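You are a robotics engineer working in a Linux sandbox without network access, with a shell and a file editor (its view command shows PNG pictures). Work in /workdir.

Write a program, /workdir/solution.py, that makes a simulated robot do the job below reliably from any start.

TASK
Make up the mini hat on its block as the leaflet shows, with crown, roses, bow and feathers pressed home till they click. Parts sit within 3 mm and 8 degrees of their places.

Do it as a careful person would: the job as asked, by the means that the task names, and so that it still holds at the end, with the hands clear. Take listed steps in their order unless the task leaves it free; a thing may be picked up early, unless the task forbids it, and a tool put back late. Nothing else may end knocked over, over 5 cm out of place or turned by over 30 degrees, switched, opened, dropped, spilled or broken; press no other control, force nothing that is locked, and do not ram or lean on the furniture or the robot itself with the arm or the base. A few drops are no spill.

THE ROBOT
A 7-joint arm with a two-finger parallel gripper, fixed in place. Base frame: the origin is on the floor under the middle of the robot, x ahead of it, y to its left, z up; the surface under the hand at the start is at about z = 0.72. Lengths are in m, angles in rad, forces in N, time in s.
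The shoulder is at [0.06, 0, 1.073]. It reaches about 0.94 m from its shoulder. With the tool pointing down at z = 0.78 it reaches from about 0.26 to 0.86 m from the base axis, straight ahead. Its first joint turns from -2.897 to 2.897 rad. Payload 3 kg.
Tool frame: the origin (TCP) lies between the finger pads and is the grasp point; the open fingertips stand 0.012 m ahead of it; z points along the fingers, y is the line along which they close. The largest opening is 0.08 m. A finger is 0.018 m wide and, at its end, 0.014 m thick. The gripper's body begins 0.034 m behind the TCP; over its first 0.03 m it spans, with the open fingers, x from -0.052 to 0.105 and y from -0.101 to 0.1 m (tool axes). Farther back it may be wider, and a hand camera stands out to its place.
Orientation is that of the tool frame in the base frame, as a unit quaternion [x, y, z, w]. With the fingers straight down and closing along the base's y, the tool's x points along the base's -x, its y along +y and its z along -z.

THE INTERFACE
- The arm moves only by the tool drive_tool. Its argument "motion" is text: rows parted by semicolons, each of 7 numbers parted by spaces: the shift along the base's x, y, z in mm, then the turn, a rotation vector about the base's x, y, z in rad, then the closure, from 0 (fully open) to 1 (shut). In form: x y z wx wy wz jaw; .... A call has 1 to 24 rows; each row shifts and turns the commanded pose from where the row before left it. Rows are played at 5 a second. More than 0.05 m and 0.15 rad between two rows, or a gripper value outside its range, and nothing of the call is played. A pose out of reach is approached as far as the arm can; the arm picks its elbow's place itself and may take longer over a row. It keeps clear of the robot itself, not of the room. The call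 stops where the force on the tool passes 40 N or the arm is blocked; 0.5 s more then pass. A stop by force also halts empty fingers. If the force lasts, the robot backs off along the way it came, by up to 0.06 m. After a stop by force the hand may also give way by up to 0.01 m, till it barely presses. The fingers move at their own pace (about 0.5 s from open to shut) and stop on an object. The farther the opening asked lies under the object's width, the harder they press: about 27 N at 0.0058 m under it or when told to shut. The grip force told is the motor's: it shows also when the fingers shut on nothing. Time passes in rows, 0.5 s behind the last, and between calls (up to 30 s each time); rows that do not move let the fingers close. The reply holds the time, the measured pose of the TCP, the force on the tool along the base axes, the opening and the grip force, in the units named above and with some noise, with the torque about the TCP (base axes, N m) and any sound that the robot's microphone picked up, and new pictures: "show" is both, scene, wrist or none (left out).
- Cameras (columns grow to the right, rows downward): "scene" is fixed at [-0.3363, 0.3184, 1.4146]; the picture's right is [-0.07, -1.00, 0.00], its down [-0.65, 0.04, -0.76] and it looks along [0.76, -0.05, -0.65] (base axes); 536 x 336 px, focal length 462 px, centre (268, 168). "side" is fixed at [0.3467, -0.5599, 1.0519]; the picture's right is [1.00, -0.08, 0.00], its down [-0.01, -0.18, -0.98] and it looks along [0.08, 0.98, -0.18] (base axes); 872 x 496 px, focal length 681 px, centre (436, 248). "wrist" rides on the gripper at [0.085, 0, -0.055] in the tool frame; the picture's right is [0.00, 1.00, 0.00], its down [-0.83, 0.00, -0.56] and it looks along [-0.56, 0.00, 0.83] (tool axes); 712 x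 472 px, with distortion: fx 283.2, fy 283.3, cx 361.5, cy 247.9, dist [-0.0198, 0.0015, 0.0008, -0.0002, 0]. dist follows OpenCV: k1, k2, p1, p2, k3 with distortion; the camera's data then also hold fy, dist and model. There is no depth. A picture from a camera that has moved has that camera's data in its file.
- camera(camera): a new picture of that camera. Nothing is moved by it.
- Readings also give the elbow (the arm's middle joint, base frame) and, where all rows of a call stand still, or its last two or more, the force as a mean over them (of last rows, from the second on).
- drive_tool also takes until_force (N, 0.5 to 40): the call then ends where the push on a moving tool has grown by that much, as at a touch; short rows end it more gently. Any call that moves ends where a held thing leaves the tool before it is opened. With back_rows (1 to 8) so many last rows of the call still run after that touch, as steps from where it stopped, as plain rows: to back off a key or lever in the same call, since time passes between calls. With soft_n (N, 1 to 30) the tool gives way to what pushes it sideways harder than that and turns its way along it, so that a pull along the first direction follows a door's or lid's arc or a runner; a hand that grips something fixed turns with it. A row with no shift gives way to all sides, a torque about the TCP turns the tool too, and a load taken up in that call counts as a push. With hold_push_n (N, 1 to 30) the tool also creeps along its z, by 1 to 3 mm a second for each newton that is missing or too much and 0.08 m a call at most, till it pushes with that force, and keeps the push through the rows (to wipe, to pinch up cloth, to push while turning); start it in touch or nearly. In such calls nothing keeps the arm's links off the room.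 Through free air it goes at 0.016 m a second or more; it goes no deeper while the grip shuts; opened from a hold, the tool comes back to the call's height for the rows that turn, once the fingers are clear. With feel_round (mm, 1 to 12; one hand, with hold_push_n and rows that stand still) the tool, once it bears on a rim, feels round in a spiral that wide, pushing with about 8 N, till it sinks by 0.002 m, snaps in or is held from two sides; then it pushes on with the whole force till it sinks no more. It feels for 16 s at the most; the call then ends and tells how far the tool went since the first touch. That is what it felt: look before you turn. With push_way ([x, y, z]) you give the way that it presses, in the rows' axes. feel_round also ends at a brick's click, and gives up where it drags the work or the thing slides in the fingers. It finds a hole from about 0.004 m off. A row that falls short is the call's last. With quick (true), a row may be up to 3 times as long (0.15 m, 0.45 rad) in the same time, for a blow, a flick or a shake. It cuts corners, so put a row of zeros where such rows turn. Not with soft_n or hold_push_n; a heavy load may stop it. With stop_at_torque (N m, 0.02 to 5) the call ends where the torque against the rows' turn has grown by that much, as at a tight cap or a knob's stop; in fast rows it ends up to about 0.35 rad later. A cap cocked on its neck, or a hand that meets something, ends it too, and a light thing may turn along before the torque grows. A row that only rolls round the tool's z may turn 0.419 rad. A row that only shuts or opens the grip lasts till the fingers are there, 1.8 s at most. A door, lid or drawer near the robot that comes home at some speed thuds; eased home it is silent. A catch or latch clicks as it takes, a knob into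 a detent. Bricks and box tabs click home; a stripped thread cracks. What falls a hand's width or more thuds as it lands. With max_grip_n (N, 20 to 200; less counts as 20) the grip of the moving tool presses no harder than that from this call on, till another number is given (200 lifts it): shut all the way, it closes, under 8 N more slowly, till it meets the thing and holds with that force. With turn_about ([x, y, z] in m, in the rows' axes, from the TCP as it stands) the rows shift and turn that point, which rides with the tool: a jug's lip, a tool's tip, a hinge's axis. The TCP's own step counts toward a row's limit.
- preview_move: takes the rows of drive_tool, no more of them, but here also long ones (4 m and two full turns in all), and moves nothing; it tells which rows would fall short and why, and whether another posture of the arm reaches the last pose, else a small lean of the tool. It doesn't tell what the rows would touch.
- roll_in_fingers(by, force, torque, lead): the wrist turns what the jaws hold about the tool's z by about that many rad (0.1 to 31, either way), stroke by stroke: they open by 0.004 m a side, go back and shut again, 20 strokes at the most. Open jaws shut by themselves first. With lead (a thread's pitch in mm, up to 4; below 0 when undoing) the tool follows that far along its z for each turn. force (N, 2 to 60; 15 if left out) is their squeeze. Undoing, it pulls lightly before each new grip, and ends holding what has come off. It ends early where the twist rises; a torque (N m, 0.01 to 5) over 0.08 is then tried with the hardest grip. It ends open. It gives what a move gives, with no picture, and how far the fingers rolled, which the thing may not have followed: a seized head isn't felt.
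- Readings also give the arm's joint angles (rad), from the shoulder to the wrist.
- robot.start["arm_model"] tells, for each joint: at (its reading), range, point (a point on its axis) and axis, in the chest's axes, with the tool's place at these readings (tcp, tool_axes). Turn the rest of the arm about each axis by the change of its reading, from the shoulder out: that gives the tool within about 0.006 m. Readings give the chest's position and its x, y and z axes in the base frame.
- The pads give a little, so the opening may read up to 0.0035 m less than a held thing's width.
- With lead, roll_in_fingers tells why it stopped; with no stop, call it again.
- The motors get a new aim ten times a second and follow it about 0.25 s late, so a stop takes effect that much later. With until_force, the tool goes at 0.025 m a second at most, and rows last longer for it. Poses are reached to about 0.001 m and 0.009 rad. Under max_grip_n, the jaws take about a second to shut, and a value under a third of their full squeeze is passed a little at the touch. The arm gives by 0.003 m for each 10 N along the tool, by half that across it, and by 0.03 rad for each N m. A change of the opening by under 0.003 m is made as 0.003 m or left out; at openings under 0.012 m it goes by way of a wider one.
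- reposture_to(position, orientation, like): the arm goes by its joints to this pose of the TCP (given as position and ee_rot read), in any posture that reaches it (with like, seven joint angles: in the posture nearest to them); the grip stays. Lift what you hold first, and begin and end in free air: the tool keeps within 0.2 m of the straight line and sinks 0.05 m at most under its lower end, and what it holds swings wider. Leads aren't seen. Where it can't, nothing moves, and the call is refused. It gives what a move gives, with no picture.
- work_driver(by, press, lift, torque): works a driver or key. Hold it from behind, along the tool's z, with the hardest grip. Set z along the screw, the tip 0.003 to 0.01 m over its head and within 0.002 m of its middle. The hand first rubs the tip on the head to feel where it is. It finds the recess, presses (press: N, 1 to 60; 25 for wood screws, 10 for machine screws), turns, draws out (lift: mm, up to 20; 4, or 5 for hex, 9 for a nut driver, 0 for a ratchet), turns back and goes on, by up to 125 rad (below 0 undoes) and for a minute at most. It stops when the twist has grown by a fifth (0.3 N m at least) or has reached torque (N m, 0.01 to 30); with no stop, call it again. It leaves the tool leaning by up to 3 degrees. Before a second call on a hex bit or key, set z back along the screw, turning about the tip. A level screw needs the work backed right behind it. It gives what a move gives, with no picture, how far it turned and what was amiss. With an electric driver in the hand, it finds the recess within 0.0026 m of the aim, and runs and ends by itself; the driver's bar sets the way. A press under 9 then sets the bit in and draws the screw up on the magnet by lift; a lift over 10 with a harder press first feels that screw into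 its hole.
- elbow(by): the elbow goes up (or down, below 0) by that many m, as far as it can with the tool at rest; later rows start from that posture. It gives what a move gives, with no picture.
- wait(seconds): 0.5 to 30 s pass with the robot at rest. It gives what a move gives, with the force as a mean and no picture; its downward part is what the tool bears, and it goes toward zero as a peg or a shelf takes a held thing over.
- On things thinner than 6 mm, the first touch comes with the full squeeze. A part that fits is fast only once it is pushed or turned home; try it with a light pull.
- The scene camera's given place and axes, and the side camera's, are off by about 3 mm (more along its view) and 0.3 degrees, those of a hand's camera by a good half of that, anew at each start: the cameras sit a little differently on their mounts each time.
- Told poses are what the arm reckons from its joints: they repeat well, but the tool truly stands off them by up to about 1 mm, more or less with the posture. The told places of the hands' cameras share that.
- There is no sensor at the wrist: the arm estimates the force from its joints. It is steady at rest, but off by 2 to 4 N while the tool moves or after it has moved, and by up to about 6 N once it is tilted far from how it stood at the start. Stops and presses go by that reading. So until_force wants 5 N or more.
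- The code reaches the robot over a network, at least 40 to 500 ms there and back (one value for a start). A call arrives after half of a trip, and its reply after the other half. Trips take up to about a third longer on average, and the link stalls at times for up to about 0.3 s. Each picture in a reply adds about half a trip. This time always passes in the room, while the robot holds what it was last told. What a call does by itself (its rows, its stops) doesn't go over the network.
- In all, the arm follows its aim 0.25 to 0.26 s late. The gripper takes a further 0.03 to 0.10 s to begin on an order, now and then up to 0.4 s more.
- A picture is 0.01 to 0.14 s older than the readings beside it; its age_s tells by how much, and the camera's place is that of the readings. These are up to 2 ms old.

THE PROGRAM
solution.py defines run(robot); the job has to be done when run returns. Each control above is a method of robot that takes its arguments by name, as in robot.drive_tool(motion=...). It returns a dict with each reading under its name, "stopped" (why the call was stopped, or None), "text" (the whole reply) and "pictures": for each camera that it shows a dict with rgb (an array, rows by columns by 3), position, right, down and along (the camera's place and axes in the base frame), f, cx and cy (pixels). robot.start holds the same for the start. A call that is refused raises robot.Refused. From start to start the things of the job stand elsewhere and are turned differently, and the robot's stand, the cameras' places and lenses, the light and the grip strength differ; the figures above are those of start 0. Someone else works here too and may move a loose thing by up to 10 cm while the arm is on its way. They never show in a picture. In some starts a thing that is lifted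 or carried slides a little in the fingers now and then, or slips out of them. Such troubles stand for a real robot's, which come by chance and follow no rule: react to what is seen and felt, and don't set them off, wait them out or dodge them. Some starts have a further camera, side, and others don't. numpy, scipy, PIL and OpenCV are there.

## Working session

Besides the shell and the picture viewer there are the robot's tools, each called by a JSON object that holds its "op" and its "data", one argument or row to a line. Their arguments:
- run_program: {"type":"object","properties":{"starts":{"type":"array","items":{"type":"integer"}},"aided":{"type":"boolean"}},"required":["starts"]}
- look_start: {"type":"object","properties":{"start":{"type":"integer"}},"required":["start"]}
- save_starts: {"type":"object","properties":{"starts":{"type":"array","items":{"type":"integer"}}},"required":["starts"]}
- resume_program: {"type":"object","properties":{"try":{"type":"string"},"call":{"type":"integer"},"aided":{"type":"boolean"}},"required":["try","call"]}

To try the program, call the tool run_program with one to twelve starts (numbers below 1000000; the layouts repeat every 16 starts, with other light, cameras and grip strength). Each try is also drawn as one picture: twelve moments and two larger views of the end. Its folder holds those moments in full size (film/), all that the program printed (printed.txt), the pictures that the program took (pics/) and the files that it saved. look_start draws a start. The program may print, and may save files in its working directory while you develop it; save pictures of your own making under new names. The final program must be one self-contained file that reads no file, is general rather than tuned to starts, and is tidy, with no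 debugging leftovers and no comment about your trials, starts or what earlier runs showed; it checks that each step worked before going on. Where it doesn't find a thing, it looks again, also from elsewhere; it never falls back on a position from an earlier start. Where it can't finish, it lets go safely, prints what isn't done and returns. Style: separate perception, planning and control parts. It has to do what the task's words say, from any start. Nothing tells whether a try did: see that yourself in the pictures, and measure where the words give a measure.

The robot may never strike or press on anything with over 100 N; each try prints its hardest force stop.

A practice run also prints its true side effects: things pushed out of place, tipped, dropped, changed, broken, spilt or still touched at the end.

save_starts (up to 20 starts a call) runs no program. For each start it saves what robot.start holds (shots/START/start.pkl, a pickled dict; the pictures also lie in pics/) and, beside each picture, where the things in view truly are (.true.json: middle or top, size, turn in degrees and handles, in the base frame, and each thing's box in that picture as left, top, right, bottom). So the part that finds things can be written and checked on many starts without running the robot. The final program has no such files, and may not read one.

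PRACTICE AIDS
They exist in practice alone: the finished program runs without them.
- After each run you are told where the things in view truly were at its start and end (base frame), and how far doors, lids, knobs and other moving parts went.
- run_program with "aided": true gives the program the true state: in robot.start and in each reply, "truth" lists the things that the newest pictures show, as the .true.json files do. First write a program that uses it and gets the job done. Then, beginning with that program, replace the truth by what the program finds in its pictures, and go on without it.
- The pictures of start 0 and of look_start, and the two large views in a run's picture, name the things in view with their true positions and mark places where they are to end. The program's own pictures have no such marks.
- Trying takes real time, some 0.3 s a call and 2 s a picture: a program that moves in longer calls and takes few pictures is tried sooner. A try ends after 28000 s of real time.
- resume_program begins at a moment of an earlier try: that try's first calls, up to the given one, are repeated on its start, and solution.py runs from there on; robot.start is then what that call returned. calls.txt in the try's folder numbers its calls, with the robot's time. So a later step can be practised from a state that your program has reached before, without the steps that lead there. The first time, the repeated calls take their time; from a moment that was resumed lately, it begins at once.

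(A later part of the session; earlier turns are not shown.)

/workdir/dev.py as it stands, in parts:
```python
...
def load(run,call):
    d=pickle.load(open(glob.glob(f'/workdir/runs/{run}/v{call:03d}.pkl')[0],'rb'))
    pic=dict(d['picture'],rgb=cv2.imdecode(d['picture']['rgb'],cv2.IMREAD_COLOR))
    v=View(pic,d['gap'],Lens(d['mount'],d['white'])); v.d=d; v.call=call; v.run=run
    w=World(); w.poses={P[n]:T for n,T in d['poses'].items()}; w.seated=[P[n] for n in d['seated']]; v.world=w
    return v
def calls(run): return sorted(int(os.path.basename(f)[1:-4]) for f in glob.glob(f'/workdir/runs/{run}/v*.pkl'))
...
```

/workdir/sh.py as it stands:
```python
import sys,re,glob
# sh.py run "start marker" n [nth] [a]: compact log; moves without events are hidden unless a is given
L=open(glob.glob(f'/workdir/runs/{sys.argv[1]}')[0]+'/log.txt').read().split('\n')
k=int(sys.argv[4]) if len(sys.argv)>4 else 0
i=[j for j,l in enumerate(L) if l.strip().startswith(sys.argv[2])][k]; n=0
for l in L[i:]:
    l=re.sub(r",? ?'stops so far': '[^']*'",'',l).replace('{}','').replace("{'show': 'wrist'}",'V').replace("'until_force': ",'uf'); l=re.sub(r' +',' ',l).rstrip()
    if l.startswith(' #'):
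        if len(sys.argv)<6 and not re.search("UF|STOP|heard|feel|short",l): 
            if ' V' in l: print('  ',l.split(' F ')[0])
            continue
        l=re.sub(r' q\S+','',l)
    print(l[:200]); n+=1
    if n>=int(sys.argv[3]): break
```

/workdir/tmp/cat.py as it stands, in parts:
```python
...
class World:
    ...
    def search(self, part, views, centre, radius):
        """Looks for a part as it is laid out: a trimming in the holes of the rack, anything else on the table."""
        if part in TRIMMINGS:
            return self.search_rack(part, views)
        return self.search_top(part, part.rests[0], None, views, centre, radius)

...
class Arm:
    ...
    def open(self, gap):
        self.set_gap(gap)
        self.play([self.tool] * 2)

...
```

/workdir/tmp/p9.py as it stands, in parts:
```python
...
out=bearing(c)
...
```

{"op": "run_program", "data": {
  "starts": [2,10,12,13],
  "aided": true
}}

```text
start 2: the program crashed; ended at 2201 s after 926 calls; force stops 0; side effects: ht bow is still touched; picture: runs/042_start2/film.png
truly, at the start (base frame, m): hat block middle [0.316, 0.468, 0.749], turned -165.0 degrees; straw hat brim middle [0.046, 0.618, 0.729], turned -139.0 degrees; hat band middle [0.122, 0.494, 0.726], turned 72.0 degrees; pearl hatpin middle [0.229, 0.315, 0.725], turned 39.0 degrees; straw hat crown middle [0.185, 0.388, 0.743], turned 73.0 degrees; hat feather middle [0.498, 0.42, 0.799], turned -50.0 degrees; hat rose middle [0.395, 0.263, 0.769], turned -50.0 degrees; hat rose middle [0.402, 0.348, 0.769], turned -50.0 degrees; hat rose middle [0.356, 0.309, 0.769], turned -50.0 degrees; hat bow middle [0.441, 0.302, 0.768], turned -50.0 degrees; hat feather middle [0.537, 0.374, 0.799], turned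 -50.0 degrees; trimmings block middle [0.444, 0.344, 0.742], turned -50.0 degrees
truly, at the end (base frame, m): hat block middle [0.316, 0.468, 0.749], turned -165.0 degrees; straw hat brim middle [0.317, 0.468, 0.757], turned 62.0 degrees; hat band middle [0.317, 0.468, 0.759], turned 17.0 degrees; pearl hatpin middle [0.229, 0.315, 0.725], turned 39.0 degrees; straw hat crown middle [0.317, 0.468, 0.775], turned 57.0 degrees; hat feather middle [0.498, 0.42, 0.799], turned -50.0 degrees; hat rose middle [0.306, 0.417, 0.767], turned 62.0 degrees; hat rose middle [0.349, 0.426, 0.767], turned 62.0 degrees; hat rose middle [0.369, 0.465, 0.767], turned 63.0 degrees; hat bow middle [-0.004, 0.561, 0.733], turned 148.0 degrees; hat feather middle [0.537, 0.374, 0.799], turned -50.0 degrees; little balloon middle [-0.103, 0.689, 0.763], turned -45.0 degrees; little balloon middle [-0.06, 0.732, 0.763], turned -45.0 degrees; little balloon middle [-0.018, 0.774, 0.763], turned -45.0 degrees; carousel parts board middle [-0.06, 0.774, 0.738], turned -45.0 degrees; brass pole middle [-0.147, 0.733, 0.788], turned -45.0 degrees
crown: it slipped out of the fingers
bow: it slipped out of the fingers
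bow: it keeps turning up elsewhere
bow: it keeps turning up elsewhere
bow: it slipped out of the fingers
bow: it keeps turning up elsewhere
Traceback (most recent call last):
  File "solution.py", line 1797, in run
    try: _run(_Robot(robot))
         ~~~~^^^^^^^^^^^^^^^
  File "solution.py", line 1715, in run
    job.work()
    ~~~~~~~~^^
  File "solution.py", line 1404, in work
    self.attempt(self.mount, part)
    ~~~~~~~~~~~~^^^^^^^^^^^^^^^^^^
  File "solution.py", line 1412, in attempt
    return step(part)
  File "solution.py", line 1760, in g
    t0 = _tm.process_time(); r = f(s, *a, **k)
                                 ~^^^^^^^^^^^^
  File "solution.py", line 1624, in mount
    self.stage(part)
    ~~~~~~~~~~^^^^^^
  File "solution.py", line 1760, in g
    t0 = _tm.process_time(); r = f(s, *a, **k)
                                 ~^^^^^^^^^^^^
  File "solution.py", line 1611, in stage
    self.set_down(transfer.goal)
    ~~~~~~~~~~~~~^^^^^^^^^^^^^^^
  File "solution.py", line 1760, in g
    t0 = _tm.process_time(); r = f(s, *a, **k)
                                 ~^^^^^^^^^^^^
  File "solution.py", line 1587, in set_down
    self.arm.lower(tool, 6, 3 * MM)
    ~~~~~~~~~~~~~~^^^^^^^^^^^^^^^^^
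  File "solution.py", line 1349, in lower
    if self.play(glide(self.tool, over, 4 * MM) + glide(over, goal, step), until_force=force):
       ~~~~~~~~~^^^^^^^^^^^^^^^^^^^^^^^^^^^^^^^^^^^^^^^^^^^^^^^^^^^^^^^^^^^^^^^^^^^^^^^^^^^^^
  File "solution.py", line 1308, in play
    self.reply = self.robot.drive_tool(motion=self.motion(tools), **options)
                 ~~~~~~~~~~~~~~~~~~~~~^^^^^^^^^^^^^^^^^^^^^^^^^^^^^^^^^^^^^^
  File "solution.py", line 1738, in call
    if r.get('t', 0) > _state.get('cap', 1150): raise SystemError('dev cap')
                                                ^^^^^^^^^^^^^^^^^^^^^^^^^^^^
SystemError: dev cap

start 10: the program ran to its end; ended at 867 s after 459 calls; force stops 0; side effects: none; picture: runs/042_start10/film.png
truly, at the start (base frame, m): hat block middle [0.229, 0.363, 0.749], turned 42.0 degrees; straw hat brim middle [0.075, 0.528, 0.729], turned 62.0 degrees; hat band middle [0.185, 0.644, 0.726], turned -71.0 degrees; pearl hatpin middle [0.411, 0.524, 0.725], turned -145.0 degrees; straw hat crown middle [0.367, 0.452, 0.743], turned -118.0 degrees; hat feather middle [0.456, 0.407, 0.799], turned -46.0 degrees; hat rose middle [0.362, 0.244, 0.769], turned -46.0 degrees; hat rose middle [0.364, 0.329, 0.769], turned -46.0 degrees; hat rose middle [0.321, 0.288, 0.769], turned -46.0 degrees; hat bow middle [0.406, 0.286, 0.768], turned -46.0 degrees; hat feather middle [0.498, 0.363, 0.799], turned -46.0 degrees; trimmings block middle [0.407, 0.328, 0.742], turned -46.0 degrees
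truly, at the end (base frame, m): hat block middle [0.229, 0.363, 0.749], turned 42.0 degrees; straw hat brim middle [0.229, 0.362, 0.757], turned 80.0 degrees; hat band middle [0.23, 0.362, 0.759], turned -82.0 degrees; pearl hatpin middle [0.411, 0.524, 0.725], turned -145.0 degrees; straw hat crown middle [0.229, 0.362, 0.775], turned -143.0 degrees; hat feather middle [0.434, 0.371, 0.768], turned -169.0 degrees; hat rose middle [0.233, 0.311, 0.767], turned 80.0 degrees; hat rose middle [0.271, 0.332, 0.767], turned 80.0 degrees; hat rose middle [0.279, 0.375, 0.767], turned 80.0 degrees; hat bow middle [0.251, 0.409, 0.766], turned -100.0 degrees; hat feather middle [0.497, 0.362, 0.799], turned -47.0 degrees; trimmings block middle [0.406, 0.327, 0.742], turned -46.0 degrees; mini hat leaflet middle [0.425, 0.688, 0.853], turned -44.0 degrees
brim: the fingers missed it
crown: it slipped out of the fingers
bow: it slipped out of the fingers
left feather: its stem is jammed
left feather: it has slid in the fingers
left feather: the fingers missed it
left feather: the fingers missed it
left feather: the hand has no way to take it
left feather: the hand has no way to take it
left feather: the hand has no way to take it
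Stopped: gave up on the left feather. Not done: left feather, right feather, pin

start 12: the program ran to its end; ended at 774 s after 471 calls; force stops 0; side effects: none; picture: runs/042_start12/film.png
truly, at the start (base frame, m): hat block middle [0.468, 0.465, 0.749], turned -92.0 degrees; straw hat brim middle [0.556, 0.719, 0.729], turned -7.0 degrees; hat band middle [0.635, 0.473, 0.726], turned -19.0 degrees; pearl hatpin middle [0.64, 0.316, 0.725], turned 160.0 degrees; straw hat crown middle [0.375, 0.61, 0.743], turned 63.0 degrees; hat feather middle [0.573, 0.2, 0.799], turned -108.0 degrees; hat rose middle [0.385, 0.204, 0.769], turned -108.0 degrees; hat rose middle [0.461, 0.243, 0.769], turned -108.0 degrees; hat rose middle [0.403, 0.262, 0.769], turned -108.0 degrees; hat bow middle [0.442, 0.186, 0.768], turned -108.0 degrees; hat feather middle [0.555, 0.143, 0.799], turned -108.0 degrees; trimmings block middle [0.48, 0.206, 0.742], turned -108.0 degrees; mini hat leaflet middle [0.793, 0.377, 0.853], turned -92.0 degrees
truly, at the end (base frame, m): hat block middle [0.468, 0.465, 0.749], turned -92.0 degrees; straw hat brim middle [0.467, 0.466, 0.757], turned 34.0 degrees; hat band middle [0.467, 0.466, 0.759], turned -1.0 degrees; pearl hatpin middle [0.64, 0.316, 0.725], turned 160.0 degrees; straw hat crown middle [0.467, 0.466, 0.775], turned 22.0 degrees; hat feather middle [0.573, 0.2, 0.799], turned -108.0 degrees; hat rose middle [0.433, 0.426, 0.767], turned 34.0 degrees; hat rose middle [0.475, 0.414, 0.767], turned 34.0 degrees; hat rose middle [0.511, 0.439, 0.767], turned 34.0 degrees; hat bow middle [0.442, 0.177, 0.775], turned -109.0 degrees; hat feather middle [0.555, 0.143, 0.799], turned -108.0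 degrees
crown: it slipped out of the fingers
bow: it slipped out of the fingers
Stopped: the bow is nowhere to be seen. Not done: bow, left feather, right feather, pin

start 13: the program ran to its end; ended at 1905 s after 877 calls; force stops 0; side effects: none; picture: runs/042_start13/film.png
truly, at the start (base frame, m): hat block middle [0.529, 0.336, 0.749], turned 113.0 degrees; straw hat brim middle [0.273, 0.527, 0.729], turned 136.0 degrees; hat band middle [0.393, 0.62, 0.726], turned -99.0 degrees; pearl hatpin middle [0.799, 0.259, 0.725], turned -156.0 degrees; straw hat crown middle [0.646, 0.394, 0.743], turned 141.0 degrees; hat feather middle [0.709, 0.277, 0.799], turned -39.0 degrees; hat rose middle [0.636, 0.104, 0.769], turned -39.0 degrees; hat rose middle [0.628, 0.188, 0.769], turned -39.0 degrees; hat rose middle [0.59, 0.141, 0.769], turned -39.0 degrees; hat bow middle [0.674, 0.15, 0.768], turned -39.0 degrees; hat feather middle [0.756, 0.239, 0.799], turned -39.0 degrees; little balloon middle [0.109, 0.619, 0.763], turned -45.0 degrees; little balloon middle [0.152, 0.661, 0.763], turned -45.0 degrees; brass pole middle [0.066, 0.663, 0.788], turned -45.0 degrees; little balloon middle [0.194, 0.704, 0.763], turned -45.0 degrees; brass pole middle [0.108, 0.705, 0.788], turned -45.0 degrees
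truly, at the end (base frame, m): hat block middle [0.529, 0.336, 0.749], turned 113.0 degrees; straw hat brim middle [0.528, 0.335, 0.757], turned 22.0 degrees; hat band middle [0.527, 0.336, 0.759], turned -137.0 degrees; pearl hatpin middle [0.799, 0.259, 0.725], turned -156.0 degrees; straw hat crown middle [0.528, 0.335, 0.775], turned 104.0 degrees; hat feather middle [0.484, 0.35, 0.798], turned 21.0 degrees; hat rose middle [0.486, 0.304, 0.767], turned 22.0 degrees; hat rose middle [0.525, 0.283, 0.767], turned 22.0 degrees; hat rose middle [0.566, 0.3, 0.767], turned 22.0 degrees; hat bow middle [0.579, 0.342, 0.766], turned 22.0 degrees; hat feather middle [0.77, 0.213, 0.756], turned 144.0 degrees; trimmings block middle [0.67, 0.192, 0.742], turned -39.0 degrees; mini hat leaflet middle [0.685, 0.572, 0.853], turned -45.0 degrees
crown: it slipped out of the fingers
bow: it slipped out of the fingers
bow: it keeps turning up elsewhere
right feather: it slipped out of the fingers
right feather: the fingers missed it
right feather: the fingers missed it
right feather: the fingers missed it
right feather: the fingers missed it
right feather: the fingers missed it
right feather: the fingers missed it
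Stopped: gave up on the right feather. Not done: right feather, pin
```

```bash
cd /workdir && python sh.py 042_start10 "> mount brim" 14 0 a | cut -c1-220; echo ...; python sh.py 042_start10 "> mount left" 62 0 a | cut -c1-220
```

```text
> mount brim
> withdraw
 #62 104s [457.9 375.9 1011.5 y180 l0] F [-0.6, -0.5, 0.1] g80.1
 #63 106s [458.0 376.0 1011.4 y180 l0] F [-0.5, -0.1, 2.5] g80.1 reposture_to
 plan brim cost 0.8 h[ 0. 0. 11.] grip [0. 0. 8.] at [75.3 528.0 739.0 y-26 l0] to [229.3 362.3 767.0 y15 l0] (0.4s)
> take brim
 #65 112s [74.9 526.6 1011.4 y-26 l0] F [0.7, 0.6, 1.0] g57.9
 #66 114s [75.8 528.5 789.3 y-26 l0] F [2.1, -0.7, 3.2] g57.9
 #67 115s [76.1 528.4 789.6 y-26 l0] F [1.8, -0.8, 3.0] g57.9 V
 confirm brim True [75.0 527.9 720.1 y62.3 t0.0] m0.61(s0.70 c0.76 n462) err(0.0 -0.1 0.3) true y62 t0 (0.1s)
 #68 116s [74.2 528.0 778.8 y-26 l0] F [2.6, -1.0, 2.7] g57.9
 #69 119s [75.2 527.7 743.4 y-26 l0] F [1.4, -0.7, 3.5] g57.9 {uf7}
 #70 121s [75.0 527.4 738.9 y-27 l0] F [1.5, -1.2, 0.7] g57.9 {uf7}
 #71 122s [75.0 527.5 739.1 y-27 l0] F [1.8, -1.3, 0.6] g0.0
...
> mount left feather
> withdraw
 #286 458s [250.7 408.5 921.7 y16 l1] F [-0.9, -0.3, 0.8] g18.3
 #287 460s [250.7 408.4 921.8 y16 l1] F [-1.3, -0.6, 0.9] g18.3 reposture_to
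 plan left feather cost 1.5 h[ 3. 0. 52.] grip [0. 0. 0.] at [453.4 409.8 816.4 y-92 l6] to [192.8 328.3 814.2 y12 l6] (0.0s)
> take left feather
 #289 464s [453.1 410.1 921.2 y-93 l6] F [-0.3, -1.2, 0.3] g18.3
 #290 465s [453.3 410.1 867.2 y-92 l6] F [0.8, 0.7, 3.2] g18.3
 #291 466s [453.1 410.0 867.2 y-92 l6] F [0.6, 0.7, 2.8] g18.3 V
 confirm left feather True [451.4 411.5 764.4 y-48.4 t0.0] m0.38(s0.57 c0.44 n116) err(0.2 0.0 0.6) true y-46 t0 (0.1s)
 #292 467s [453.8 408.0 855.7 y-91 l6] F [-1.5, -1.3, 2.1] g18.3
 #293 470s [452.6 408.9 821.4 y-92 l6] F [0.0, 0.0, 1.8] g18.3 {uf7}
 #294 471s [452.8 408.9 815.2 y-92 l6] F [2.0, 0.0, 3.3] g18.3 {uf7}
 #295 472s [453.1 408.9 815.6 y-92 l6] F [2.3, 2.0, 2.8] g2.7
 #296 474s [453.1 408.8 821.9 y-92 l6] F [1.0, -0.6, 0.1] g2.7 {uf5} UF
> release
 #297 475s [453.1 408.8 821.9 y-92 l6] F [1.0, -0.7, 0.3] g13.5
 #298 477s [453.0 408.2 871.6 y-92 l6] F [-0.2, 0.6, -1.7] g13.5
!! left feather: its stem is jammed
> mount left feather
 plan left feather cost 1.7 h[ 3. 0. 52.] grip [0. 0. 0.] at [453.4 408.5 823.1 y88 l6] to [192.8 328.3 814.2 y192 l6] (0.0s)
> take left feather
 #300 478s [452.5 407.8 892.8 y-92 l6] F [0.3, 0.3, -0.2] g13.5
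 #301 483s [453.4 408.1 892.6 y88 l6] F [1.0, 0.7, 0.8] g16.5
 #302 484s [452.6 408.8 873.2 y88 l6] F [0.4, -2.0, 2.5] g16.5
 #303 485s [452.4 408.7 873.1 y88 l6] F [-0.2, -2.0, 1.8] g16.5 V
 confirm left feather True [453.3 408.5 771.1 y-44.6 t0.0] m0.48(s0.55 c0.77 n92) err(2.5 -2.6 7.3) true y-45 t0 (0.1s)
 #304 486s [455.1 406.2 863.9 y87 l6] F [0.5, -1.4, 1.7] g16.5
 #305 489s [455.2 406.7 826.9 y87 l6] F [0.9, -0.6, 3.0] g16.5 {uf7}
 #306 490s [455.4 406.5 823.2 y87 l6] F [1.4, 1.3, 3.3] g16.5 {uf7}
 #307 492s [455.6 406.6 823.4 y87 l6] F [1.6, 2.1, 2.9] g2.7
 #308 494s [455.5 406.3 833.3 y87 l6] F [0.2, -1.1, 0.4] g2.7 {uf5}
 #309 495s [455.0 406.5 854.1 y87 l6] F [1.4, 1.3, 0.6] g2.7
 #310 496s [455.0 406.2 853.6 y87 l6] F [1.3, 1.5, 0.6] g2.7 V
 held left feather m0.56(s0.64 c0.77 n135) d[ 0.1 -0.3 0.9] r[-1. 1.6 0.6]; m0.64(s0.72 c0.79 n130) d[ 0.8 -0.2 7.1] r[-0.7 -4.2 0.8]; err(2.0 -1.6 -0.8) true y-47 t0
!! left feather: it has slid in the fingers
> set_down
 #311 497s [454.9 406.5 854.7 y88 l2] F [1.3, 1.0, 1.0] g2.7
 #312 499s [454.2 407.1 832.7 y88 l1] F [-1.2, -0.8, 2.1] g2.7 {uf6} UF
> release
 #313 500s [454.2 407.1 832.7 y88 l1] F [-0.7, -0.6, 1.8] g13.5
 #314 502s [454.2 406.8 882.4 y88 l1] F [0.5, -0.1, 0.7] g13.5
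> mount left feather
 plan left feather cost 1.7 h[ 3. 0. 52.] grip [0. 0. 0.] at [454.8 406.9 825.4 y87 l6] to [192.8 328.3 814.2 y192 l6] (0.1s)
> take left feather
 #316 503s [454.0 406.9 902.9 y88 l1] F [0.3, -1.2, -1.2] g13.5
 #317 504s [455.1 407.0 902.6 y87 l6] F [-1.4, 0.4, 0.7] g16.5
 #318 505s [455.3 407.0 874.9 y87 l5] F [0.6, 0.5, 1.6] g16.5
 #319 506s [455.2 406.9 874.9 y87 l5] F [0.8, 0.5, 1.4] g16.5 V
 confirm left feather False [451.3 409.9 773.4 y-47.0 t0.4] m0.08(s0.10 c0.66 n103) err(-41.0 42.7 9.6) true y-47 t0 (0.1s)
> find left feather
 #321 508s [454.9 407.1 940.0 y87 l5] F [-0.5, -0.1, 0.1] g16.5
 #322 511s [408.4 353.8 939.6 y-0 l0] F [-1.3, 1.3, 2.2] g16.5
 #323 512s [408.4 353.7 939.5 y-0 l0] F [-1.5, 1.2, 2.3] g16.5 V
 #325 515s [487.2 340.7 940.9 y77 l0] F [-0.8, 0.2, 1.4] g16.5
 #326 516s [487.0 340.7 941.0 y77 l0] F [-0.8, 0.2, 1.7] g16.5 V
 #328 520s [393.9 431.7 941.0 y-77 l0] F [0.1, -0.8, 0.9] g16.5
 #329 521s [393.9 431.7 941.1 y-77 l0] F [0.1, -0.7, 0.9] g16.5 V
 confirm rack True [406.7 326.7 720.6 y-46.2 t0.0] m0.80(s0.84 c0.91 n234) err(0.7 -0.3 0.6) true y-46 t0 (0.3s)
 search left feather [360.8 238.8 764.6 y126.9 t0.0] m0.10 (4.4s)
 find_again left feather True [514.8 450.7 726.2 y12.2 t94.0] err(1.4 0.9 -0.2) true y12 t94 (20.7s)
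 plan None (0.0s)
```

```bash
cd /workdir && ls -d runs/03[4-8]*; for r in 037_start60 038_start60; do echo == $r; head -30 runs/$r/log.txt | cut -c1-250; done; grep -l "jammed" runs/*/log.txt; grep -h -B1 "uf.*: 5}" runs/039*/log.txt | grep -A1 "g[0-9]" | head -0; python - <<'E'
import re,glob,numpy as np
for f in sorted(glob.glob('runs/039*/log.txt')+glob.glob('runs/04[0-2]*/log.txt')):
    L=open(f).read().split('\n'); out=[]
    for i,l in enumerate(L):
        if "{'until_force': 5}" in l and 'until_force' not in L[i-1] and "'until_force': 7" in L[i-2]:
            F=lambda s: eval(re.search(r'F (\[.*?\])',s)[1])[2]
            out.append('%.1f>%.1f%s'%(F(L[i-1]),F(l),'!' if 'UF' in l else ''))
    print(f[5:-8],*out[:14])
E
```

```text
runs/034_start9
runs/035_start48
runs/035_start50
runs/035_start55
runs/035_start57
runs/035_start60
runs/035_start61
runs/036_start0
runs/037_start60
runs/038_start60
== 037_start60
lift t 352.5 p [0.461, 0.2439, 0.7826] F [0.2, 0.6, 0.7] T [0.06, 0.06, -0.06] gap 0.0262 35.5 q [0.768, 0.393, -0.18, 2.471, 0.237, 0.29, 0.684] stopped in row 3: UF 
   truth trimmings block [0.479, 0.205, 0.742] -107.0 0
still t 353.9 p [0.461, 0.2439, 0.7822] F [1.0, 1.0, 0.4] T [0.07, 0.06, -0.06] gap 0.0262 35.2 q [0.768, 0.393, -0.18, 2.47, 0.237, 0.29, 0.682]  
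back t 354.7 p [0.461, 0.2438, 0.7815] F [0.4, 0.4, 2.7] T [0.05, 0.06, -0.08] gap 0.0262 34.4 q [0.766, 0.394, -0.178, 2.47, 0.239, 0.288, 0.682]  
grip t 355.9 p [0.461, 0.2438, 0.7794] F [2.2, 1.5, 0.0] T [-0.15, 0.12, 0.01] gap 0.0331 0.2 q [0.763, 0.401, -0.175, 2.468, 0.241, 0.283, 0.681]  
   truth trimmings block [0.479, 0.205, 0.742] -107.0 0
close t 357.4 p [0.4611, 0.244, 0.7795] F [2.4, 2.1, 0.5] T [-0.06, 0.15, 0.02] gap 0.0262 34.6 q [0.761, 0.401, -0.173, 2.47, 0.243, 0.281, 0.679]  
lift t 358.7 p [0.4609, 0.2436, 0.7798] F [0.8, 1.8, -0.2] T [-0.14, -0.04, -0.04] gap 0.0262 34.6 q [0.763, 0.4, -0.173, 2.47, 0.243, 0.281, 0.679] stopped in row 3: UF 
   truth trimmings block [0.479, 0.204, 0.742] -107.0 0
still t 360.0 p [0.4613, 0.2438, 0.78] F [0.4, 0.9, -0.2] T [-0.08, -0.1, -0.06] gap 0.0262 34.7 q [0.763, 0.4, -0.175, 2.47, 0.241, 0.283, 0.679]  
back t 360.8 p [0.4614, 0.2442, 0.7803] F [0.2, -0.5, -2.2] T [-0.14, -0.07, -0.01] gap 0.0262 35.4 q [0.764, 0.4, -0.176, 2.468, 0.239, 0.286, 0.682]  
grip t 361.8 p [0.4617, 0.2446, 0.7812] F [0.0, 0.9, -1.0] T [-0.05, -0.04, -0.04] gap 0.0331 0.0 q [0.766, 0.398, -0.178, 2.466, 0.237, 0.29, 0.684]  
   truth trimmings block [0.48, 0.205, 0.742] -107.0 0
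close t 363.3 p [0.4616, 0.2444, 0.7812] F [-0.4, 0.3, -0.8] T [-0.06, -0.06, -0.06] gap 0.0262 34.8 q [0.764, 0.398, -0.176, 2.466, 0.239, 0.288, 0.682]  
lift t 364.5 p [0.4611, 0.2442, 0.7813] F [-1.0, 0.6, -0.5] T [-0.16, -0.19, 0.0] gap 0.0262 34.3 q [0.764, 0.396, -0.176, 2.47, 0.239, 0.286, 0.682] stopped in row 3: UF 
   truth trimmings block [0.479, 0.205, 0.742] -107.0 0
still t 365.8 p [0.4612, 0.2442, 0.7814] F [-0.3, 1.2, -0.4] T [-0.16, -0.18, 0.01] gap 0.0262 35.1 q [0.764, 0.396, -0.176, 2.47, 0.237, 0.288, 0.682]  
back t 366.6 p [0.4612, 0.2442, 0.7815] F [-0.3, 1.2, -0.3] T [-0.14, -0.19, 0.01] gap 0.0262 35.5 q [0.764, 0.396, -0.176, 2.47, 0.237, 0.288, 0.682]  
grip t 367.9 p [0.4612, 0.2441, 0.7815] F [-0.2, 1.5, -0.7] T [-0.18, -0.19, 0.0] gap 0.0331 0.0 q [0.764, 0.396, -0.176, 2.47, 0.237, 0.288, 0.682]  
   truth trimmings block [0.479, 0.205, 0.742] -107.0 0
close t 369.4 p [0.4612, 0.2443, 0.7815] F [-0.2, 1.5, -0.5] T [-0.06, -0.2, 0.0] gap 0.0264 34.8 q [0.763, 0.396, -0.175, 2.47, 0.239, 0.286, 0.681]  
== 038_start60
     [('hat rose', [0.46, 0.244, 0.77], -107.0, 6), ('trimming', [0.48, 0.205, 0.742], -107.0, 0)]
grip t 352.6 p [0.4612, 0.2442, 0.78] F [1.2, 0.4, -0.5] T [0.1, -0.04, -0.02] gap 0.0362 0.1 q [0.764, 0.4, -0.175, 2.468, 0.241, 0.284, 0.681]  
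     [('hat rose', [0.46, 0.243, 0.769], -107.0, 0), ('trimming', [0.48, 0.205, 0.742], -107.0, 0)]
close t 354.0 p [0.4612, 0.2438, 0.7804] F [1.5, 0.9, -0.1] T [0.01, 0.03, -0.11] gap 0.0259 34.1 q [0.764, 0.398, -0.176, 2.47, 0.241, 0.284, 0.679]  
     [('hat rose', [0.46, 0.244, 0.769], -108.0, 1), ('trimming', [0.48, 0.206, 0.742], -108.0, 0)]
lift t 356.2 p [0.4612, 0.2437, 0.7928] F [0.2, 1.9, -1.9] T [-0.16, -0.13, -0.13] gap 0.0259 34.3 q [0.778, 0.363, -0.194, 2.478, 0.222, 0.312, 0.695]  
     [('hat rose', [0.461, 0.244, 0.781], -108.0, 1), ('trimming', [0.48, 0.206, 0.742], -108.0, 0)]
twist t 357.3 p [0.4608, 0.2429, 0.7945] F [0.3, 2.2, -2.0] T [-0.08, 0.0, 0.0] gap 0.0259 35.0 q [0.749, 0.354, -0.171, 2.482, 0.187, 0.314, 0.581]  
     [('hat rose', [0.46, 0.243, 0.783], -100.0, 1), ('trimming', [0.48, 0.206, 0.742], -108.0, 0)]
twist t 358.5 p [0.4609, 0.2428, 0.7965] F [-0.7, 1.3, -2.2] T [-0.1, -0.19, -0.14] gap 0.0259 34.9 q [0.808, 0.353, -0.223, 2.482, 0.241, 0.323, 0.819]  
     [('hat rose', [0.46, 0.243, 0.785], -115.0, 1), ('trimming', [0.48, 0.206, 0.742], -108.0, 0)]
twist t 359.7 p [0.4611, 0.243, 0.7987] F [0.1, 0.4, -2.4] T [-0.06, -0.21, -0.1] gap 0.0259 34.9 q [0.75, 0.342, -0.175, 2.485, 0.178, 0.323, 0.593]  
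     [('hat rose', [0.46, 0.243, 0.787], -100.0, 1), ('trimming', [0.48, 0.206, 0.742], -108.0, 0)]
twist t 360.8 p [0.4609, 0.2431, 0.7998] F [0.5, 2.6, -3.1] T [-0.31, -0.21, -0.02] gap 0.0259 35.0 q [0.808, 0.342, -0.225, 2.484, 0.227, 0.332, 0.827]  
     [('hat rose', [0.46, 0.243, 0.788], -116.0, 1), ('trimming', [0.48, 0.206, 0.742], -108.0, 0)]
twist t 362.0 p [0.4619, 0.2429, 0.8024] F [-0.4, 2.1, -2.5] T [-0.04, -0.09, -0.17] gap 0.0259 35.5 q [0.78, 0.333, -0.202, 2.484, 0.197, 0.335, 0.717]  
     [('hat rose', [0.461, 0.243, 0.791], -108.0, 1), ('trimming', [0.48, 0.206, 0.742], -108.0, 0)]
runs/040_start10/log.txt
runs/042_start10/log.txt
039_start64 4.2>2.5 3.9>1.8 1.8>1.6 2.9>0.6 1.9>0.3 2.7>2.1
039_start65 0.9>-2.2 -1.5>-1.8 -0.3>-2.3 -1.4>-2.4 -0.6>-1.5 -0.5>-1.7
039_start67 -0.2>-1.0 -0.8>-0.6 0.8>-0.8 -0.1>-0.1 -0.3>-0.5 -0.1>-1.0
039_start70 0.9>-0.1 -0.5>-0.1 1.1>0.2 1.0>-1.3 0.9>-0.3 0.9>-0.8
039_start72 0.1>-0.4 -0.3>-0.5 0.2>-0.9 -0.5>-0.1 0.1>0.1 -1.1>-1.9
039_start73 0.5>-0.7 3.5>0.5 1.1>-0.8 1.2>0.1 -0.3>-1.3 0.7>-0.8
040_start10 2.0>-1.5 1.5>-0.6 1.5>-1.1 2.5>-0.5 1.6>-0.6 4.3>0.9!
040_start11 -1.4>-0.3 -0.7>-1.5 -0.7>-2.1 -1.4>-2.3 -2.0>-1.6 -0.9>-2.8
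040_start2 0.1>-1.9 0.8>-1.4 0.1>-1.8 0.1>-0.2 0.5>-0.7 1.0>-0.8
040_start4 0.5>-1.2 -0.9>-2.0 -0.6>-0.9 -0.4>-2.6 -0.9>-3.4 -0.1>-1.4
040_start5 -0.2>-1.4 0.4>0.4 -0.5>-0.5 0.6>0.3 1.9>0.2 0.4>-0.4
040_start7 0.3>-0.6 -0.4>-1.0 0.1>-0.6 1.4>0.1 0.3>-0.7 -0.3>-0.8
041_start2 0.3>-1.1 1.0>-0.3 0.4>-0.9 1.5>-0.3 0.5>-0.7 0.0>-1.7 1.1>-1.0
041_start7 -0.5>0.4
042_start10 2.0>-0.4 2.2>-1.3 1.2>0.5 2.0>-1.2 2.6>-1.1 2.8>0.1! 2.9>0.4 0.2>-0.9 1.8>-0.2
042_start12 0.1>-0.4 2.6>-0.2 0.7>-0.8 3.2>-0.9
042_start13 2.2>-0.2 0.8>0.4 0.9>0.0 0.1>0.8 0.7>-0.4 -0.1>0.3 0.1>-0.8 0.7>-2.0 0.4>-0.5 0.4>-0.2 0.9>-0.1 -0.1>0.0 1.0>-0.1
042_start2 0.5>-1.2 0.4>-0.4 -0.2>-0.7 0.2>-1.0 0.6>-0.2 0.3>-1.1 0.7>-0.5 1.1>-1.1 0.4>-0.7 1.0>0.0 0.0>-1.3 -0.2>-0.8 0.6>-1.1 1.4>-0.5
```

```bash
cd /workdir && python sh.py 042_start10 "!! brim" 24 0 | cut -c1-220; grep -n "^7[0-2]\b" runs/042_start10/calls.txt | cut -c1-200;  python sh.py 042_start10 "> mount brim" 18 0 a | tail -5 | cut -c1-220
```

```text
!! brim: the fingers missed it
> release
> find brim
> withdraw
    #79 132s [72.6 458.2 899.6 y-0 l0]
    #82 136s [140.4 501.8 899.8 y77 l0]
    #85 141s [10.1 506.1 899.5 y-77 l0]
 search brim [67.9 612.7 720.0 y62.2 t0.0] m0.70 (3.2s)
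 find_again brim True [67.9 612.7 720.0 y62.2 t0.0] err(-0.1 -0.3 0.2) true y62 t0 (3.2s)
> mount brim
 plan brim cost 0.8 h[ 0. 0. 11.] grip [0. 0. 8.] at [67.9 612.7 739.0 y-27 l0] to [229.3 362.3 767.0 y15 l0] (0.4s)
> take brim
    #89 150s [67.8 612.9 789.4 y-27 l0]
 confirm brim True [68.3 612.2 720.0 y62.2 t0.0] m0.64(s0.71 c0.81 n464) err(0.4 -0.8 0.2) true y62 t0 (0.2s)
    #95 159s [68.3 612.0 769.2 y-27 l0]
 held brim m0.56(s0.66 c0.72 n485) d[-0.1 -0.1 -0.4] r[ 0.1 0. -0.2]; m0.57(s0.67 c0.72 n485) d[-0.1 -0.1 -0.4] r[ 0.2 -0. -0.1]; err(-0.7 -0.3 0.1) true y62 t0
> line_up brim
    #99 165s [236.4 399.7 813.6 y13 l0]
 held brim m0.31(s0.38 c0.66 n488) d[0.4 0. 0.2] r[-0. 0. 2.]; m0.57(s0.67 c0.73 n491) d[0.3 0.1 1.1] r[-0. 0.1 2.8]; err(-0.2 -1.0 0.3) true y77 t0
 confirm block True [228.6 362.1 719.9 y0.0 t0.0] m0.90(s0.90 c0.98 n39) err(-0.4 -0.9 -0.1) true y42 t0 (0.1s)
> insert brim
 #101 170s [228.2 362.2 768.5 y17 l0] F [-0.1, -0.9, 3.1] g42.9 {uf7} UF
> release
    #104 174s [228.6 361.8 818.1 y17 l0]
 confirm_seated brim True [228.2 361.7 748.1 y79.6 t0.2] off [0. 0. 0.2] m0.62(s0.69 c0.80 n425) err(0.2 -0.3 0.3) true y79 t0 (0.1s)
> mount crown
 plan crown cost 1.3 h[ 0. 0. 31.] grip [0. 0. 0.] at [366.6 450.7 751.0 y34 l18] to [228.1 361.6 782.4 y-0 l18] (0.2s)
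> take crown
    #108 177s [366.8 450.2 800.9 y34 l18]
 confirm crown True [366.8 451.6 720.2 y0.0 t0.0] m0.86(s0.88 c0.96 n117) err(-0.2 -0.4 0.2) true y-118 t0 (0.1s)
    #114 186s [366.5 451.6 781.1 y34 l18]
 held crown m0.90(s0.91 c0.97 n83) d[ 0.1 -0. -0. ] r[ 0.1 -0. -0. ]; m0.89(s0.91 c0.96 n82) d[ 0.2 -0. -0.1] r[ 0.2 -0.1 -0.5]; err(0.2 -0.3 0.2) true y-117 t1
DROP crown
70:70 120.8 s drive_tool
71:71 122.2 s drive_tool
72:72 123.4 s drive_tool
 #71 122s [75.0 527.5 739.1 y-27 l0] F [1.8, -1.3, 0.6] g0.0
!! brim: the fingers missed it
> release
 #72 123s [75.0 527.5 739.1 y-27 l0] F [1.5, -1.2, 0.6] g50.4
 #73 125s [75.1 527.3 789.3 y-27 l0] F [-0.2, 1.1, -0.3] g50.4
```

```bash
cd /workdir && python sh.py 042_start2 "DROP bow" 110 | grep -v "^    #\|^> \(with\|rel\|mount\)\|confirm rack\| search" | cut -c1-200 | head -50; python - <<'E'
from dev import *
for c in calls('042_start12')[-3:]:
    print([ (t['centre'],t['yaw'],t['tilt']) for t in load('042_start12',c).d['truth'] if 'bow' in t['name']])
for c in calls('042_start13')[-3:]:
    print([ (t['centre'],t['yaw'],t['tilt']) for t in load('042_start13',c).d['truth'] if 'feather' in t['name']])
E
```

```text
DROP bow
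!! bow: it slipped out of the fingers
> find bow
 find_again bow True [488.8 261.0 736.6 y-28.1 t180.0] err(0.8 -0.0 -0.2) true y152 t180 (6.0s)
 plan None (0.0s)
> stage bow
 plan None (0.0s)
 plan bow cost 39.9 h[0. 0. 9.] grip [0. 0. 8.] at [488.8 261.0 735.6 y121 l0] to [-4.6 561.7 735.6 y53 l0] (0.1s)
> take bow
 confirm bow True [488.3 261.1 736.7 y-26.5 t180.0] m0.68(s0.68 c0.99 n72) err(0.3 0.1 -0.1) true y152 t180 (0.1s)
 held bow m0.73(s0.75 c0.94 n50) d[-1. 0. -0.2] r[-0. 0.2 0.1]; m0.71(s0.76 c0.86 n58) d[-0.4 -0.2 -1.1] r[ 0.5 -0.9 1.6]; err(-0.2 0.4 -0.2) true y152 t179
> set_down
 #272 481s [-3.2 560.9 735.3 y54 l0] F [1.2, -0.9, 0.8] g11.4 {uf6} UF
> find bow
 find_again bow True [-2.8 561.0 736.6 y-30.9 t180.0] err(0.2 -0.0 -0.2) true y149 t180 (7.1s)
 plan None (0.0s)
> stage bow
 plan None (0.0s)
 plan bow cost 39.5 h[0. 0. 9.] grip [0. 0. 8.] at [-2.8 561.0 735.6 y53 l0] to [-4.6 561.7 735.6 y53 l0] (0.1s)
> take bow
 confirm bow True [-3.2 560.6 736.7 y-29.7 t180.0] m0.65(s0.66 c0.96 n73) err(-0.2 -0.4 -0.1) true y149 t180 (0.1s)
 held bow m0.69(s0.73 c0.90 n51) d[-0.9 -0. -0.3] r[-0. 0.1 0.1]; m0.72(s0.79 c0.84 n58) d[-0.4 -0.1 -1. ] r[ 0.2 -1.7 2. ]; err(-0.2 0.8 -0.1) true y148 t179
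> set_down
 #298 546s [-3.5 561.1 735.0 y54 l0] F [0.0, -0.6, 1.6] g11.4 {uf6} UF
> find bow
 find_again bow True [-3.3 561.4 736.6 y-31.2 t180.0] err(-0.3 0.4 -0.2) true y149 t180 (9.0s)
 plan None (0.0s)
> stage bow
 plan None (0.1s)
 plan bow cost 39.5 h[0. 0. 9.] grip [0. 0. 8.] at [-3.3 561.4 735.6 y52 l0] to [-4.6 561.7 735.6 y53 l0] (0.1s)
> take bow
 confirm bow True [-3.8 561.3 736.7 y-31.3 t180.0] m0.67(s0.69 c0.96 n72) err(-0.8 0.3 -0.1) true y149 t180 (0.1s)
 held bow m0.65(s0.67 c0.93 n52) d[-1. 0. -0.3] r[-0.1 0.2 0.2]; m0.68(s0.70 c0.93 n52) d[-0.2 -0. -1.2] r[-0.2 -2.3 0.2]; err(-0.6 0.5 -0.2) true y148 t180
> set_down
> find bow
 find_again bow True [-2.8 561.6 736.6 y-30.0 t180.0] err(0.2 0.6 -0.2) true y150 t180 (7.9s)
 plan None (0.0s)
> stage bow
 plan None (0.0s)
 plan bow cost 39.5 h[0. 0. 9.] grip [0. 0. 8.] at [-2.8 561.6 735.6 y54 l0] to [-4.6 561.7 735.6 y53 l0] (0.1s)
> take bow
 confirm bow True [-3.3 561.8 736.7 y-30.8 t180.0] m0.67(s0.68 c0.95 n72) err(-0.3 0.8 -0.1) true y150 t180 (0.1s)
 held bow m0.69(s0.73 c0.90 n50) d[-0.8 -0. -0.1] r[0. 0. 0.]; m0.75(s0.79 c0.90 n54) d[-0.4 0. -0.6] r[-0.1 -2. -1.7]; err(-1.0 0.3 0.2) true y150 t180
> set_down
 #350 676s [-3.7 561.1 735.9 y54 l0] F [0.7, 0.0, 2.1] g11.4 {uf6} UF
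> find bow
 find_again bow True [-3.9 561.8 736.6 y-28.8 t180.0] err(0.1 0.8 -0.2) true y151 t180 (6.2s)
 plan None (0.0s)
> stage bow
 plan None (0.0s)
[([0.442, 0.177, 0.775], -109.0, 38)]
[([0.442, 0.177, 0.775], -109.0, 38)]
[([0.442, 0.177, 0.775], -109.0, 38)]
[([0.484, 0.35, 0.798], 21.0, 0), ([0.77, 0.213, 0.756], 144.0, 125)]
[([0.484, 0.35, 0.798], 21.0, 0), ([0.77, 0.213, 0.756], 144.0, 125)]
[([0.484, 0.35, 0.798], 21.0, 0), ([0.77, 0.213, 0.756], 144.0, 125)]
```

```bash
cd /workdir && python sh.py 042_start13 "DROP bow" 300 | grep -v "^    #\|^> \(with\|rel\|mount\|stage\|find\|take\|set\)\|confirm rack\| search\|plan None" | cut -c1-170 | head -64
```

```text
DROP bow
!! bow: it slipped out of the fingers
 find_again bow True [668.0 125.8 769.0 y-47.0 t90.0] err(0.3 0.2 -1.0) true y-47 t90 (6.3s)
 plan bow cost 6.9 h[ 0. 2. 10.] grip [4. 0. 8.] at [658.9 117.3 779.9 y32 l45] to [655.9 239.5 780.0 y128 l45] (0.6s)
 confirm bow True [669.0 127.0 769.6 y-48.1 t90.0] m0.61(s0.66 c0.84 n89) err(1.2 1.5 -0.4) true y-47 t90 (0.0s)
 held bow m0.31(s0.44 c0.49 n63) d[ 0.1 -0.1 0.1] r[-0.6 -1.2 -0.5]; m0.05(s0.14 c0.12 n83) d[ 5.7 -0.1 5.7] r[ 0. -3.7 -0.8]; err(1.9 1.8 0.9) true y-47 t90
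 #271 445s [657.6 238.5 783.8 y128 l45] F [-2.2, -0.5, 1.5] g32.0 {uf5} UF
 find_hole [ 0.6 -0.4 -0. ] (0.0s)
 #272 446s [657.6 238.4 783.8 y128 l45] F [-2.2, -1.6, 1.2] g32.0 {uf6} UF
 find_again bow True [657.7 239.0 768.9 y-123.3 t90.0] err(0.6 -0.9 -1.1) true y57 t90 (7.7s)
 plan bow cost 6.6 h[ 0. 2. 10.] grip [-4. 0. 8.] at [647.3 245.8 779.8 y124 l45] to [636.5 91.7 779.9 y81 l45] (1.0s)
 confirm bow True [657.7 238.9 769.0 y-123.7 t90.0] m0.71(s0.71 c0.98 n76) err(0.6 -1.0 -1.0) true y57 t90 (0.1s)
 held bow m0.54(s0.56 c0.94 n82) d[-0.9 0.1 -0.3] r[ 0.1 -0. -0.2]; m0.57(s0.58 c0.95 n82) d[-0.5 0.1 -0.5] r[ 0.4 -1.7 -0.4]; err(0.3 -0.7 -1.3) true y56 t90
 #311 519s [636.2 90.9 785.1 y81 l45] F [-1.1, -1.5, 2.5] g32.0 {uf5} UF
 find_hole [-0.3 0.2 0. ] (0.0s)
 #312 520s [636.0 90.7 785.1 y81 l45] F [-1.8, -0.7, 1.4] g32.0 {uf6} UF
 find_again bow True [636.7 113.3 768.6 y174.4 t90.0] err(0.0 -0.9 -1.4) true y-6 t90 (7.4s)
 plan bow cost 6.8 h[ 0. 2. 10.] grip [-4. 0. 8.] at [637.9 125.7 779.5 y72 l45] to [636.3 92.1 779.6 y81 l45] (1.2s)
 confirm bow True [636.6 113.6 768.7 y174.5 t90.0] m0.67(s0.67 c0.98 n78) err(0.0 -0.6 -1.3) true y-6 t90 (0.1s)
 held bow m0.56(s0.58 c0.93 n83) d[-0.2 -0.1 -0.1] r[-0. -0.1 0.1]; m0.59(s0.61 c0.94 n83) d[-0.1 -0.2 -0.1] r[-0.1 -1.9 0.1]; err(0.2 0.5 -1.8) true y-6 t89
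 #345 581s [635.7 92.1 787.0 y81 l44] F [-1.6, -1.3, 1.3] g32.0 {uf5} UF
 find_hole [-0.5 -0.1 0. ] (0.0s)
 #346 582s [635.8 92.2 786.9 y81 l45] F [-1.7, -1.0, 2.1] g32.0 {uf6} UF
 find_again bow True [636.7 113.2 768.4 y174.1 t90.0] err(0.1 -1.1 -1.6) true y-6 t90 (5.7s)
 plan bow cost 6.8 h[ 0. 2. 10.] grip [-4. 0. 8.] at [638.0 125.6 779.3 y72 l45] to [636.4 92.3 779.4 y81 l45] (0.7s)
 confirm bow True [636.4 113.5 768.5 y174.3 t90.0] m0.71(s0.72 c0.98 n79) err(-0.2 -0.8 -1.5) true y-6 t90 (0.1s)
 held bow m0.56(s0.59 c0.91 n84) d[-0.5 0.1 -0.1] r[-0. -0.1 0.1]; m0.60(s0.62 c0.93 n86) d[-0.2 -0.1 -0.2] r[-0.3 -2.9 0.4]; err(-0.2 -0.6 -1.6) true y-7 t90
 #377 639s [636.3 91.7 785.1 y81 l45] F [-1.9, -2.6, 0.9] g32.4 {uf5} UF
 find_hole [-0.2 -0.7 0. ] (0.0s)
 #378 640s [636.4 91.6 785.1 y81 l45] F [-1.6, -1.8, 1.0] g32.4 {uf6} UF
 find_again bow True [638.4 112.5 768.2 y171.0 t90.0] err(-0.1 -0.7 -1.8) true y-9 t90 (7.2s)
 plan bow cost 6.7 h[ 0. 2. 10.] grip [-4. 0. 8.] at [640.3 124.9 779.0 y69 l45] to [636.5 92.2 779.1 y81 l45] (0.8s)
 confirm bow True [638.4 112.8 768.2 y172.5 t90.0] m0.69(s0.70 c0.97 n78) err(-0.1 -0.4 -1.8) true y-9 t90 (0.1s)
 held bow m0.60(s0.62 c0.93 n83) d[-0.3 -0.2 -0. ] r[-0. -0.1 0. ]; m0.60(s0.63 c0.93 n83) d[-0.1 -0.2 -0.1] r[-0.1 -1.8 0.1]; err(-0.2 -0.3 -2.4) true y-9 t90
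 #409 698s [635.7 92.3 786.3 y81 l45] F [-1.8, -0.8, 1.9] g32.0 {uf5} UF
 find_hole [-0.7 0.2 0. ] (0.0s)
 #410 699s [635.7 92.1 786.3 y81 l45] F [-1.7, -0.6, 3.0] g32.0 {uf6} UF
 find_again bow True [637.4 113.2 768.1 y174.0 t90.0] err(0.8 -1.1 -1.9) true y-6 t90 (6.2s)
 plan bow cost 6.8 h[ 0. 2. 10.] grip [-4. 0. 8.] at [638.7 125.6 779.0 y72 l45] to [636.4 92.1 779.1 y81 l45] (0.8s)
 confirm bow True [637.3 113.4 768.2 y174.9 t90.0] m0.65(s0.66 c0.97 n79) err(0.7 -0.8 -1.8) true y-6 t90 (0.1s)
 held bow m0.56(s0.58 c0.94 n86) d[-0.6 -0. -0.2] r[-0.1 -0.1 0.2]; m0.59(s0.61 c0.94 n86) d[-0.3 -0.1 -0.3] r[-0.7 -1.8 0.7]; err(0.1 -0.4 -2.6) true y-6 t90
 #441 756s [636.1 91.5 785.4 y82 l45] F [-2.4, -0.6, 1.7] g32.4 {uf5} UF
 find_hole [-0.2 -0.2 0. ] (0.0s)
 #442 757s [636.0 91.4 785.4 y82 l45] F [-1.4, -0.1, 1.4] g32.4 {uf6} UF
 find_again bow True [636.1 99.8 771.6 y-179.3 t0.0] err(0.1 -0.2 -1.6) true y1 t0 (10.4s)
!! bow: it keeps turning up elsewhere
 plan bow cost 0.4 h[0. 0. 9.] grip [0. 0. 0.] at [636.1 99.8 780.6 y-9 l0] to [581.0 340.8 771.4 y-13 l0] (0.2s)
 confirm bow True [636.9 99.7 771.7 y-179.8 t0.0] m0.68(s0.69 c0.97 n62) err(0.9 -0.3 -1.5) true y1 t0 (0.0s)
 held bow m0.84(s0.84 c0.99 n31) d[-0.2 0.2 -0.5] r[ 0. -0.9 -0.3]; m0.87(s0.88 c0.98 n32) d[-0.1 0.1 -0.6] r[-0.3 -1.2 -1.1]; err(0.9 0.1 -1.6) true y1 t0
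> line_up bow
 held bow m0.71(s0.78 c0.84 n32) d[-0.1 -0. 0.1] r[ 0. 0.3 -0. ]; m0.75(s0.81 c0.86 n32) d[-0. -0. 0.1] r[ 0.3 0.6 -0.3]; err(1.0 0.3 -1.0) true y21 t1
 confirm brim True [528.4 336.4 748.4 y20.4 t0.1] m0.55(s0.69 c0.63 n154) err(0.5 0.4 0.6) true y20 t0 (0.1s)
> insert bow
 find_hole [ 0.3 0.5 -0. ] (0.0s)
 #477 820s [581.1 341.5 770.1 y-13 l1] F [-1.8, -1.4, 1.5] g11.5 {uf8} UF {'heard': 'snap'}
 confirm_seated bow True [580.8 341.4 760.6 y-159.9 t0.4] off [ 0.5 0.2 -2. ] m0.65(s0.66 c0.95 n48) err(0.8 0.4 -1.6) true y21 t0 (0.1s)
 plan left feather cost 0.3 h[ 3. 0. 52.] grip [0. 0. 0.] at [706.4 280.0 814.6 y-63 l0] to [481.1 350.4 814.8 y-19 l0] (0.0s)
 confirm left feather True [704.3 281.1 762.6 y-37.9 t0.0] m0.54(s0.71 c0.56 n115) err(1.0 -0.4 -1.2) true y-39 t0 (0.1s)
 held left feather m0.56(s0.66 c0.72 n164) d[-0.2 0.4 -0. ] r[ 0.3 -0.1 0. ]; m0.44(s0.53 c0.68 n136) d[-0. 0.3 -0.7] r[ 0.6 -0.6 0.2]; err(1.7 0.0 -1.3) true y-38 t0
> line_up left feather
 held left feather m0.56(s0.69 c0.66 n163) d[-0.3 -0.1 -0.1] r[ 0.3 -0.2 -0.4]; m0.52(s0.65 c0.64 n147) d[-0. -0. -0.7] r[ 0.8 -0.3 -0.5]; err(0.7 0.6 -1.1) true y20 t1
 confirm brim True [527.6 336.1 748.5 y21.0 t0.1] m0.65(s0.77 c0.72 n182) err(-0.3 0.1 0.7) true y21 t0 (0.1s)
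> insert left feather
 find_hole [ 0.5 0.2 -0. ] (0.0s)
```

```bash
cd /workdir && python - <<'E'
import re,glob
for f in sorted(glob.glob('runs/039*/log.txt')+glob.glob('runs/04[12]*/log.txt')):
    s=open(f).read()
    print(f[5:-8],'brim',*re.findall(r'confirm brim True.*err\(\S+ \S+ (\S+)\)',s)[:12],'| rack',*re.findall(r'confirm rack True.*err\(\S+ \S+ (\S+)\)',s)[:9])
E
```

```text
039_start64 brim 0.4 0.1 0.1 0.2 0.4 0.6 0.6 0.7 0.8 0.5 | rack 0.3
039_start65 brim 0.1 0.1 0.2 0.2 0.2 0.2 0.1 0.2 -0.1 | rack 0.1
039_start67 brim 0.2 0.0 -0.0 0.2 0.2 0.2 0.0 0.1 -0.0 | rack 0.1
039_start70 brim 0.2 -0.0 -0.2 0.1 0.1 0.1 -0.0 0.4 0.3 | rack 0.1
039_start72 brim 0.3 0.2 0.2 0.3 0.2 0.1 0.1 0.2 -0.1 | rack 0.3
039_start73 brim 0.4 0.3 0.4 0.6 0.7 0.8 0.6 0.7 0.7 | rack 0.2
041_start2 brim 0.1 0.1 0.2 0.2 0.0 -0.0 | rack -0.0 0.1 0.1 0.1 0.1 0.2 0.2 0.2 0.2
041_start7 brim 0.2 0.1 0.4 | rack 0.1 0.2 0.2 0.2 0.1 0.1 0.1 0.1
042_start10 brim 0.3 0.2 -0.2 -0.1 -0.1 -0.1 -0.1 0.2 | rack 0.3 0.4 0.6 0.6 0.6 0.6 0.7
042_start12 brim -0.2 0.1 0.2 -0.2 -0.3 -0.4 | rack 0.0 0.0 0.1 -0.0 -0.2 -0.4
042_start13 brim 0.0 0.6 0.7 0.5 0.4 0.4 0.6 0.7 | rack -0.2 -0.5 -0.6 -0.9 -1.1 -1.3 -1.4 -1.4 -1.1
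042_start2 brim 0.1 0.1 0.0 0.1 0.0 0.1 | rack 0.1 0.2
```

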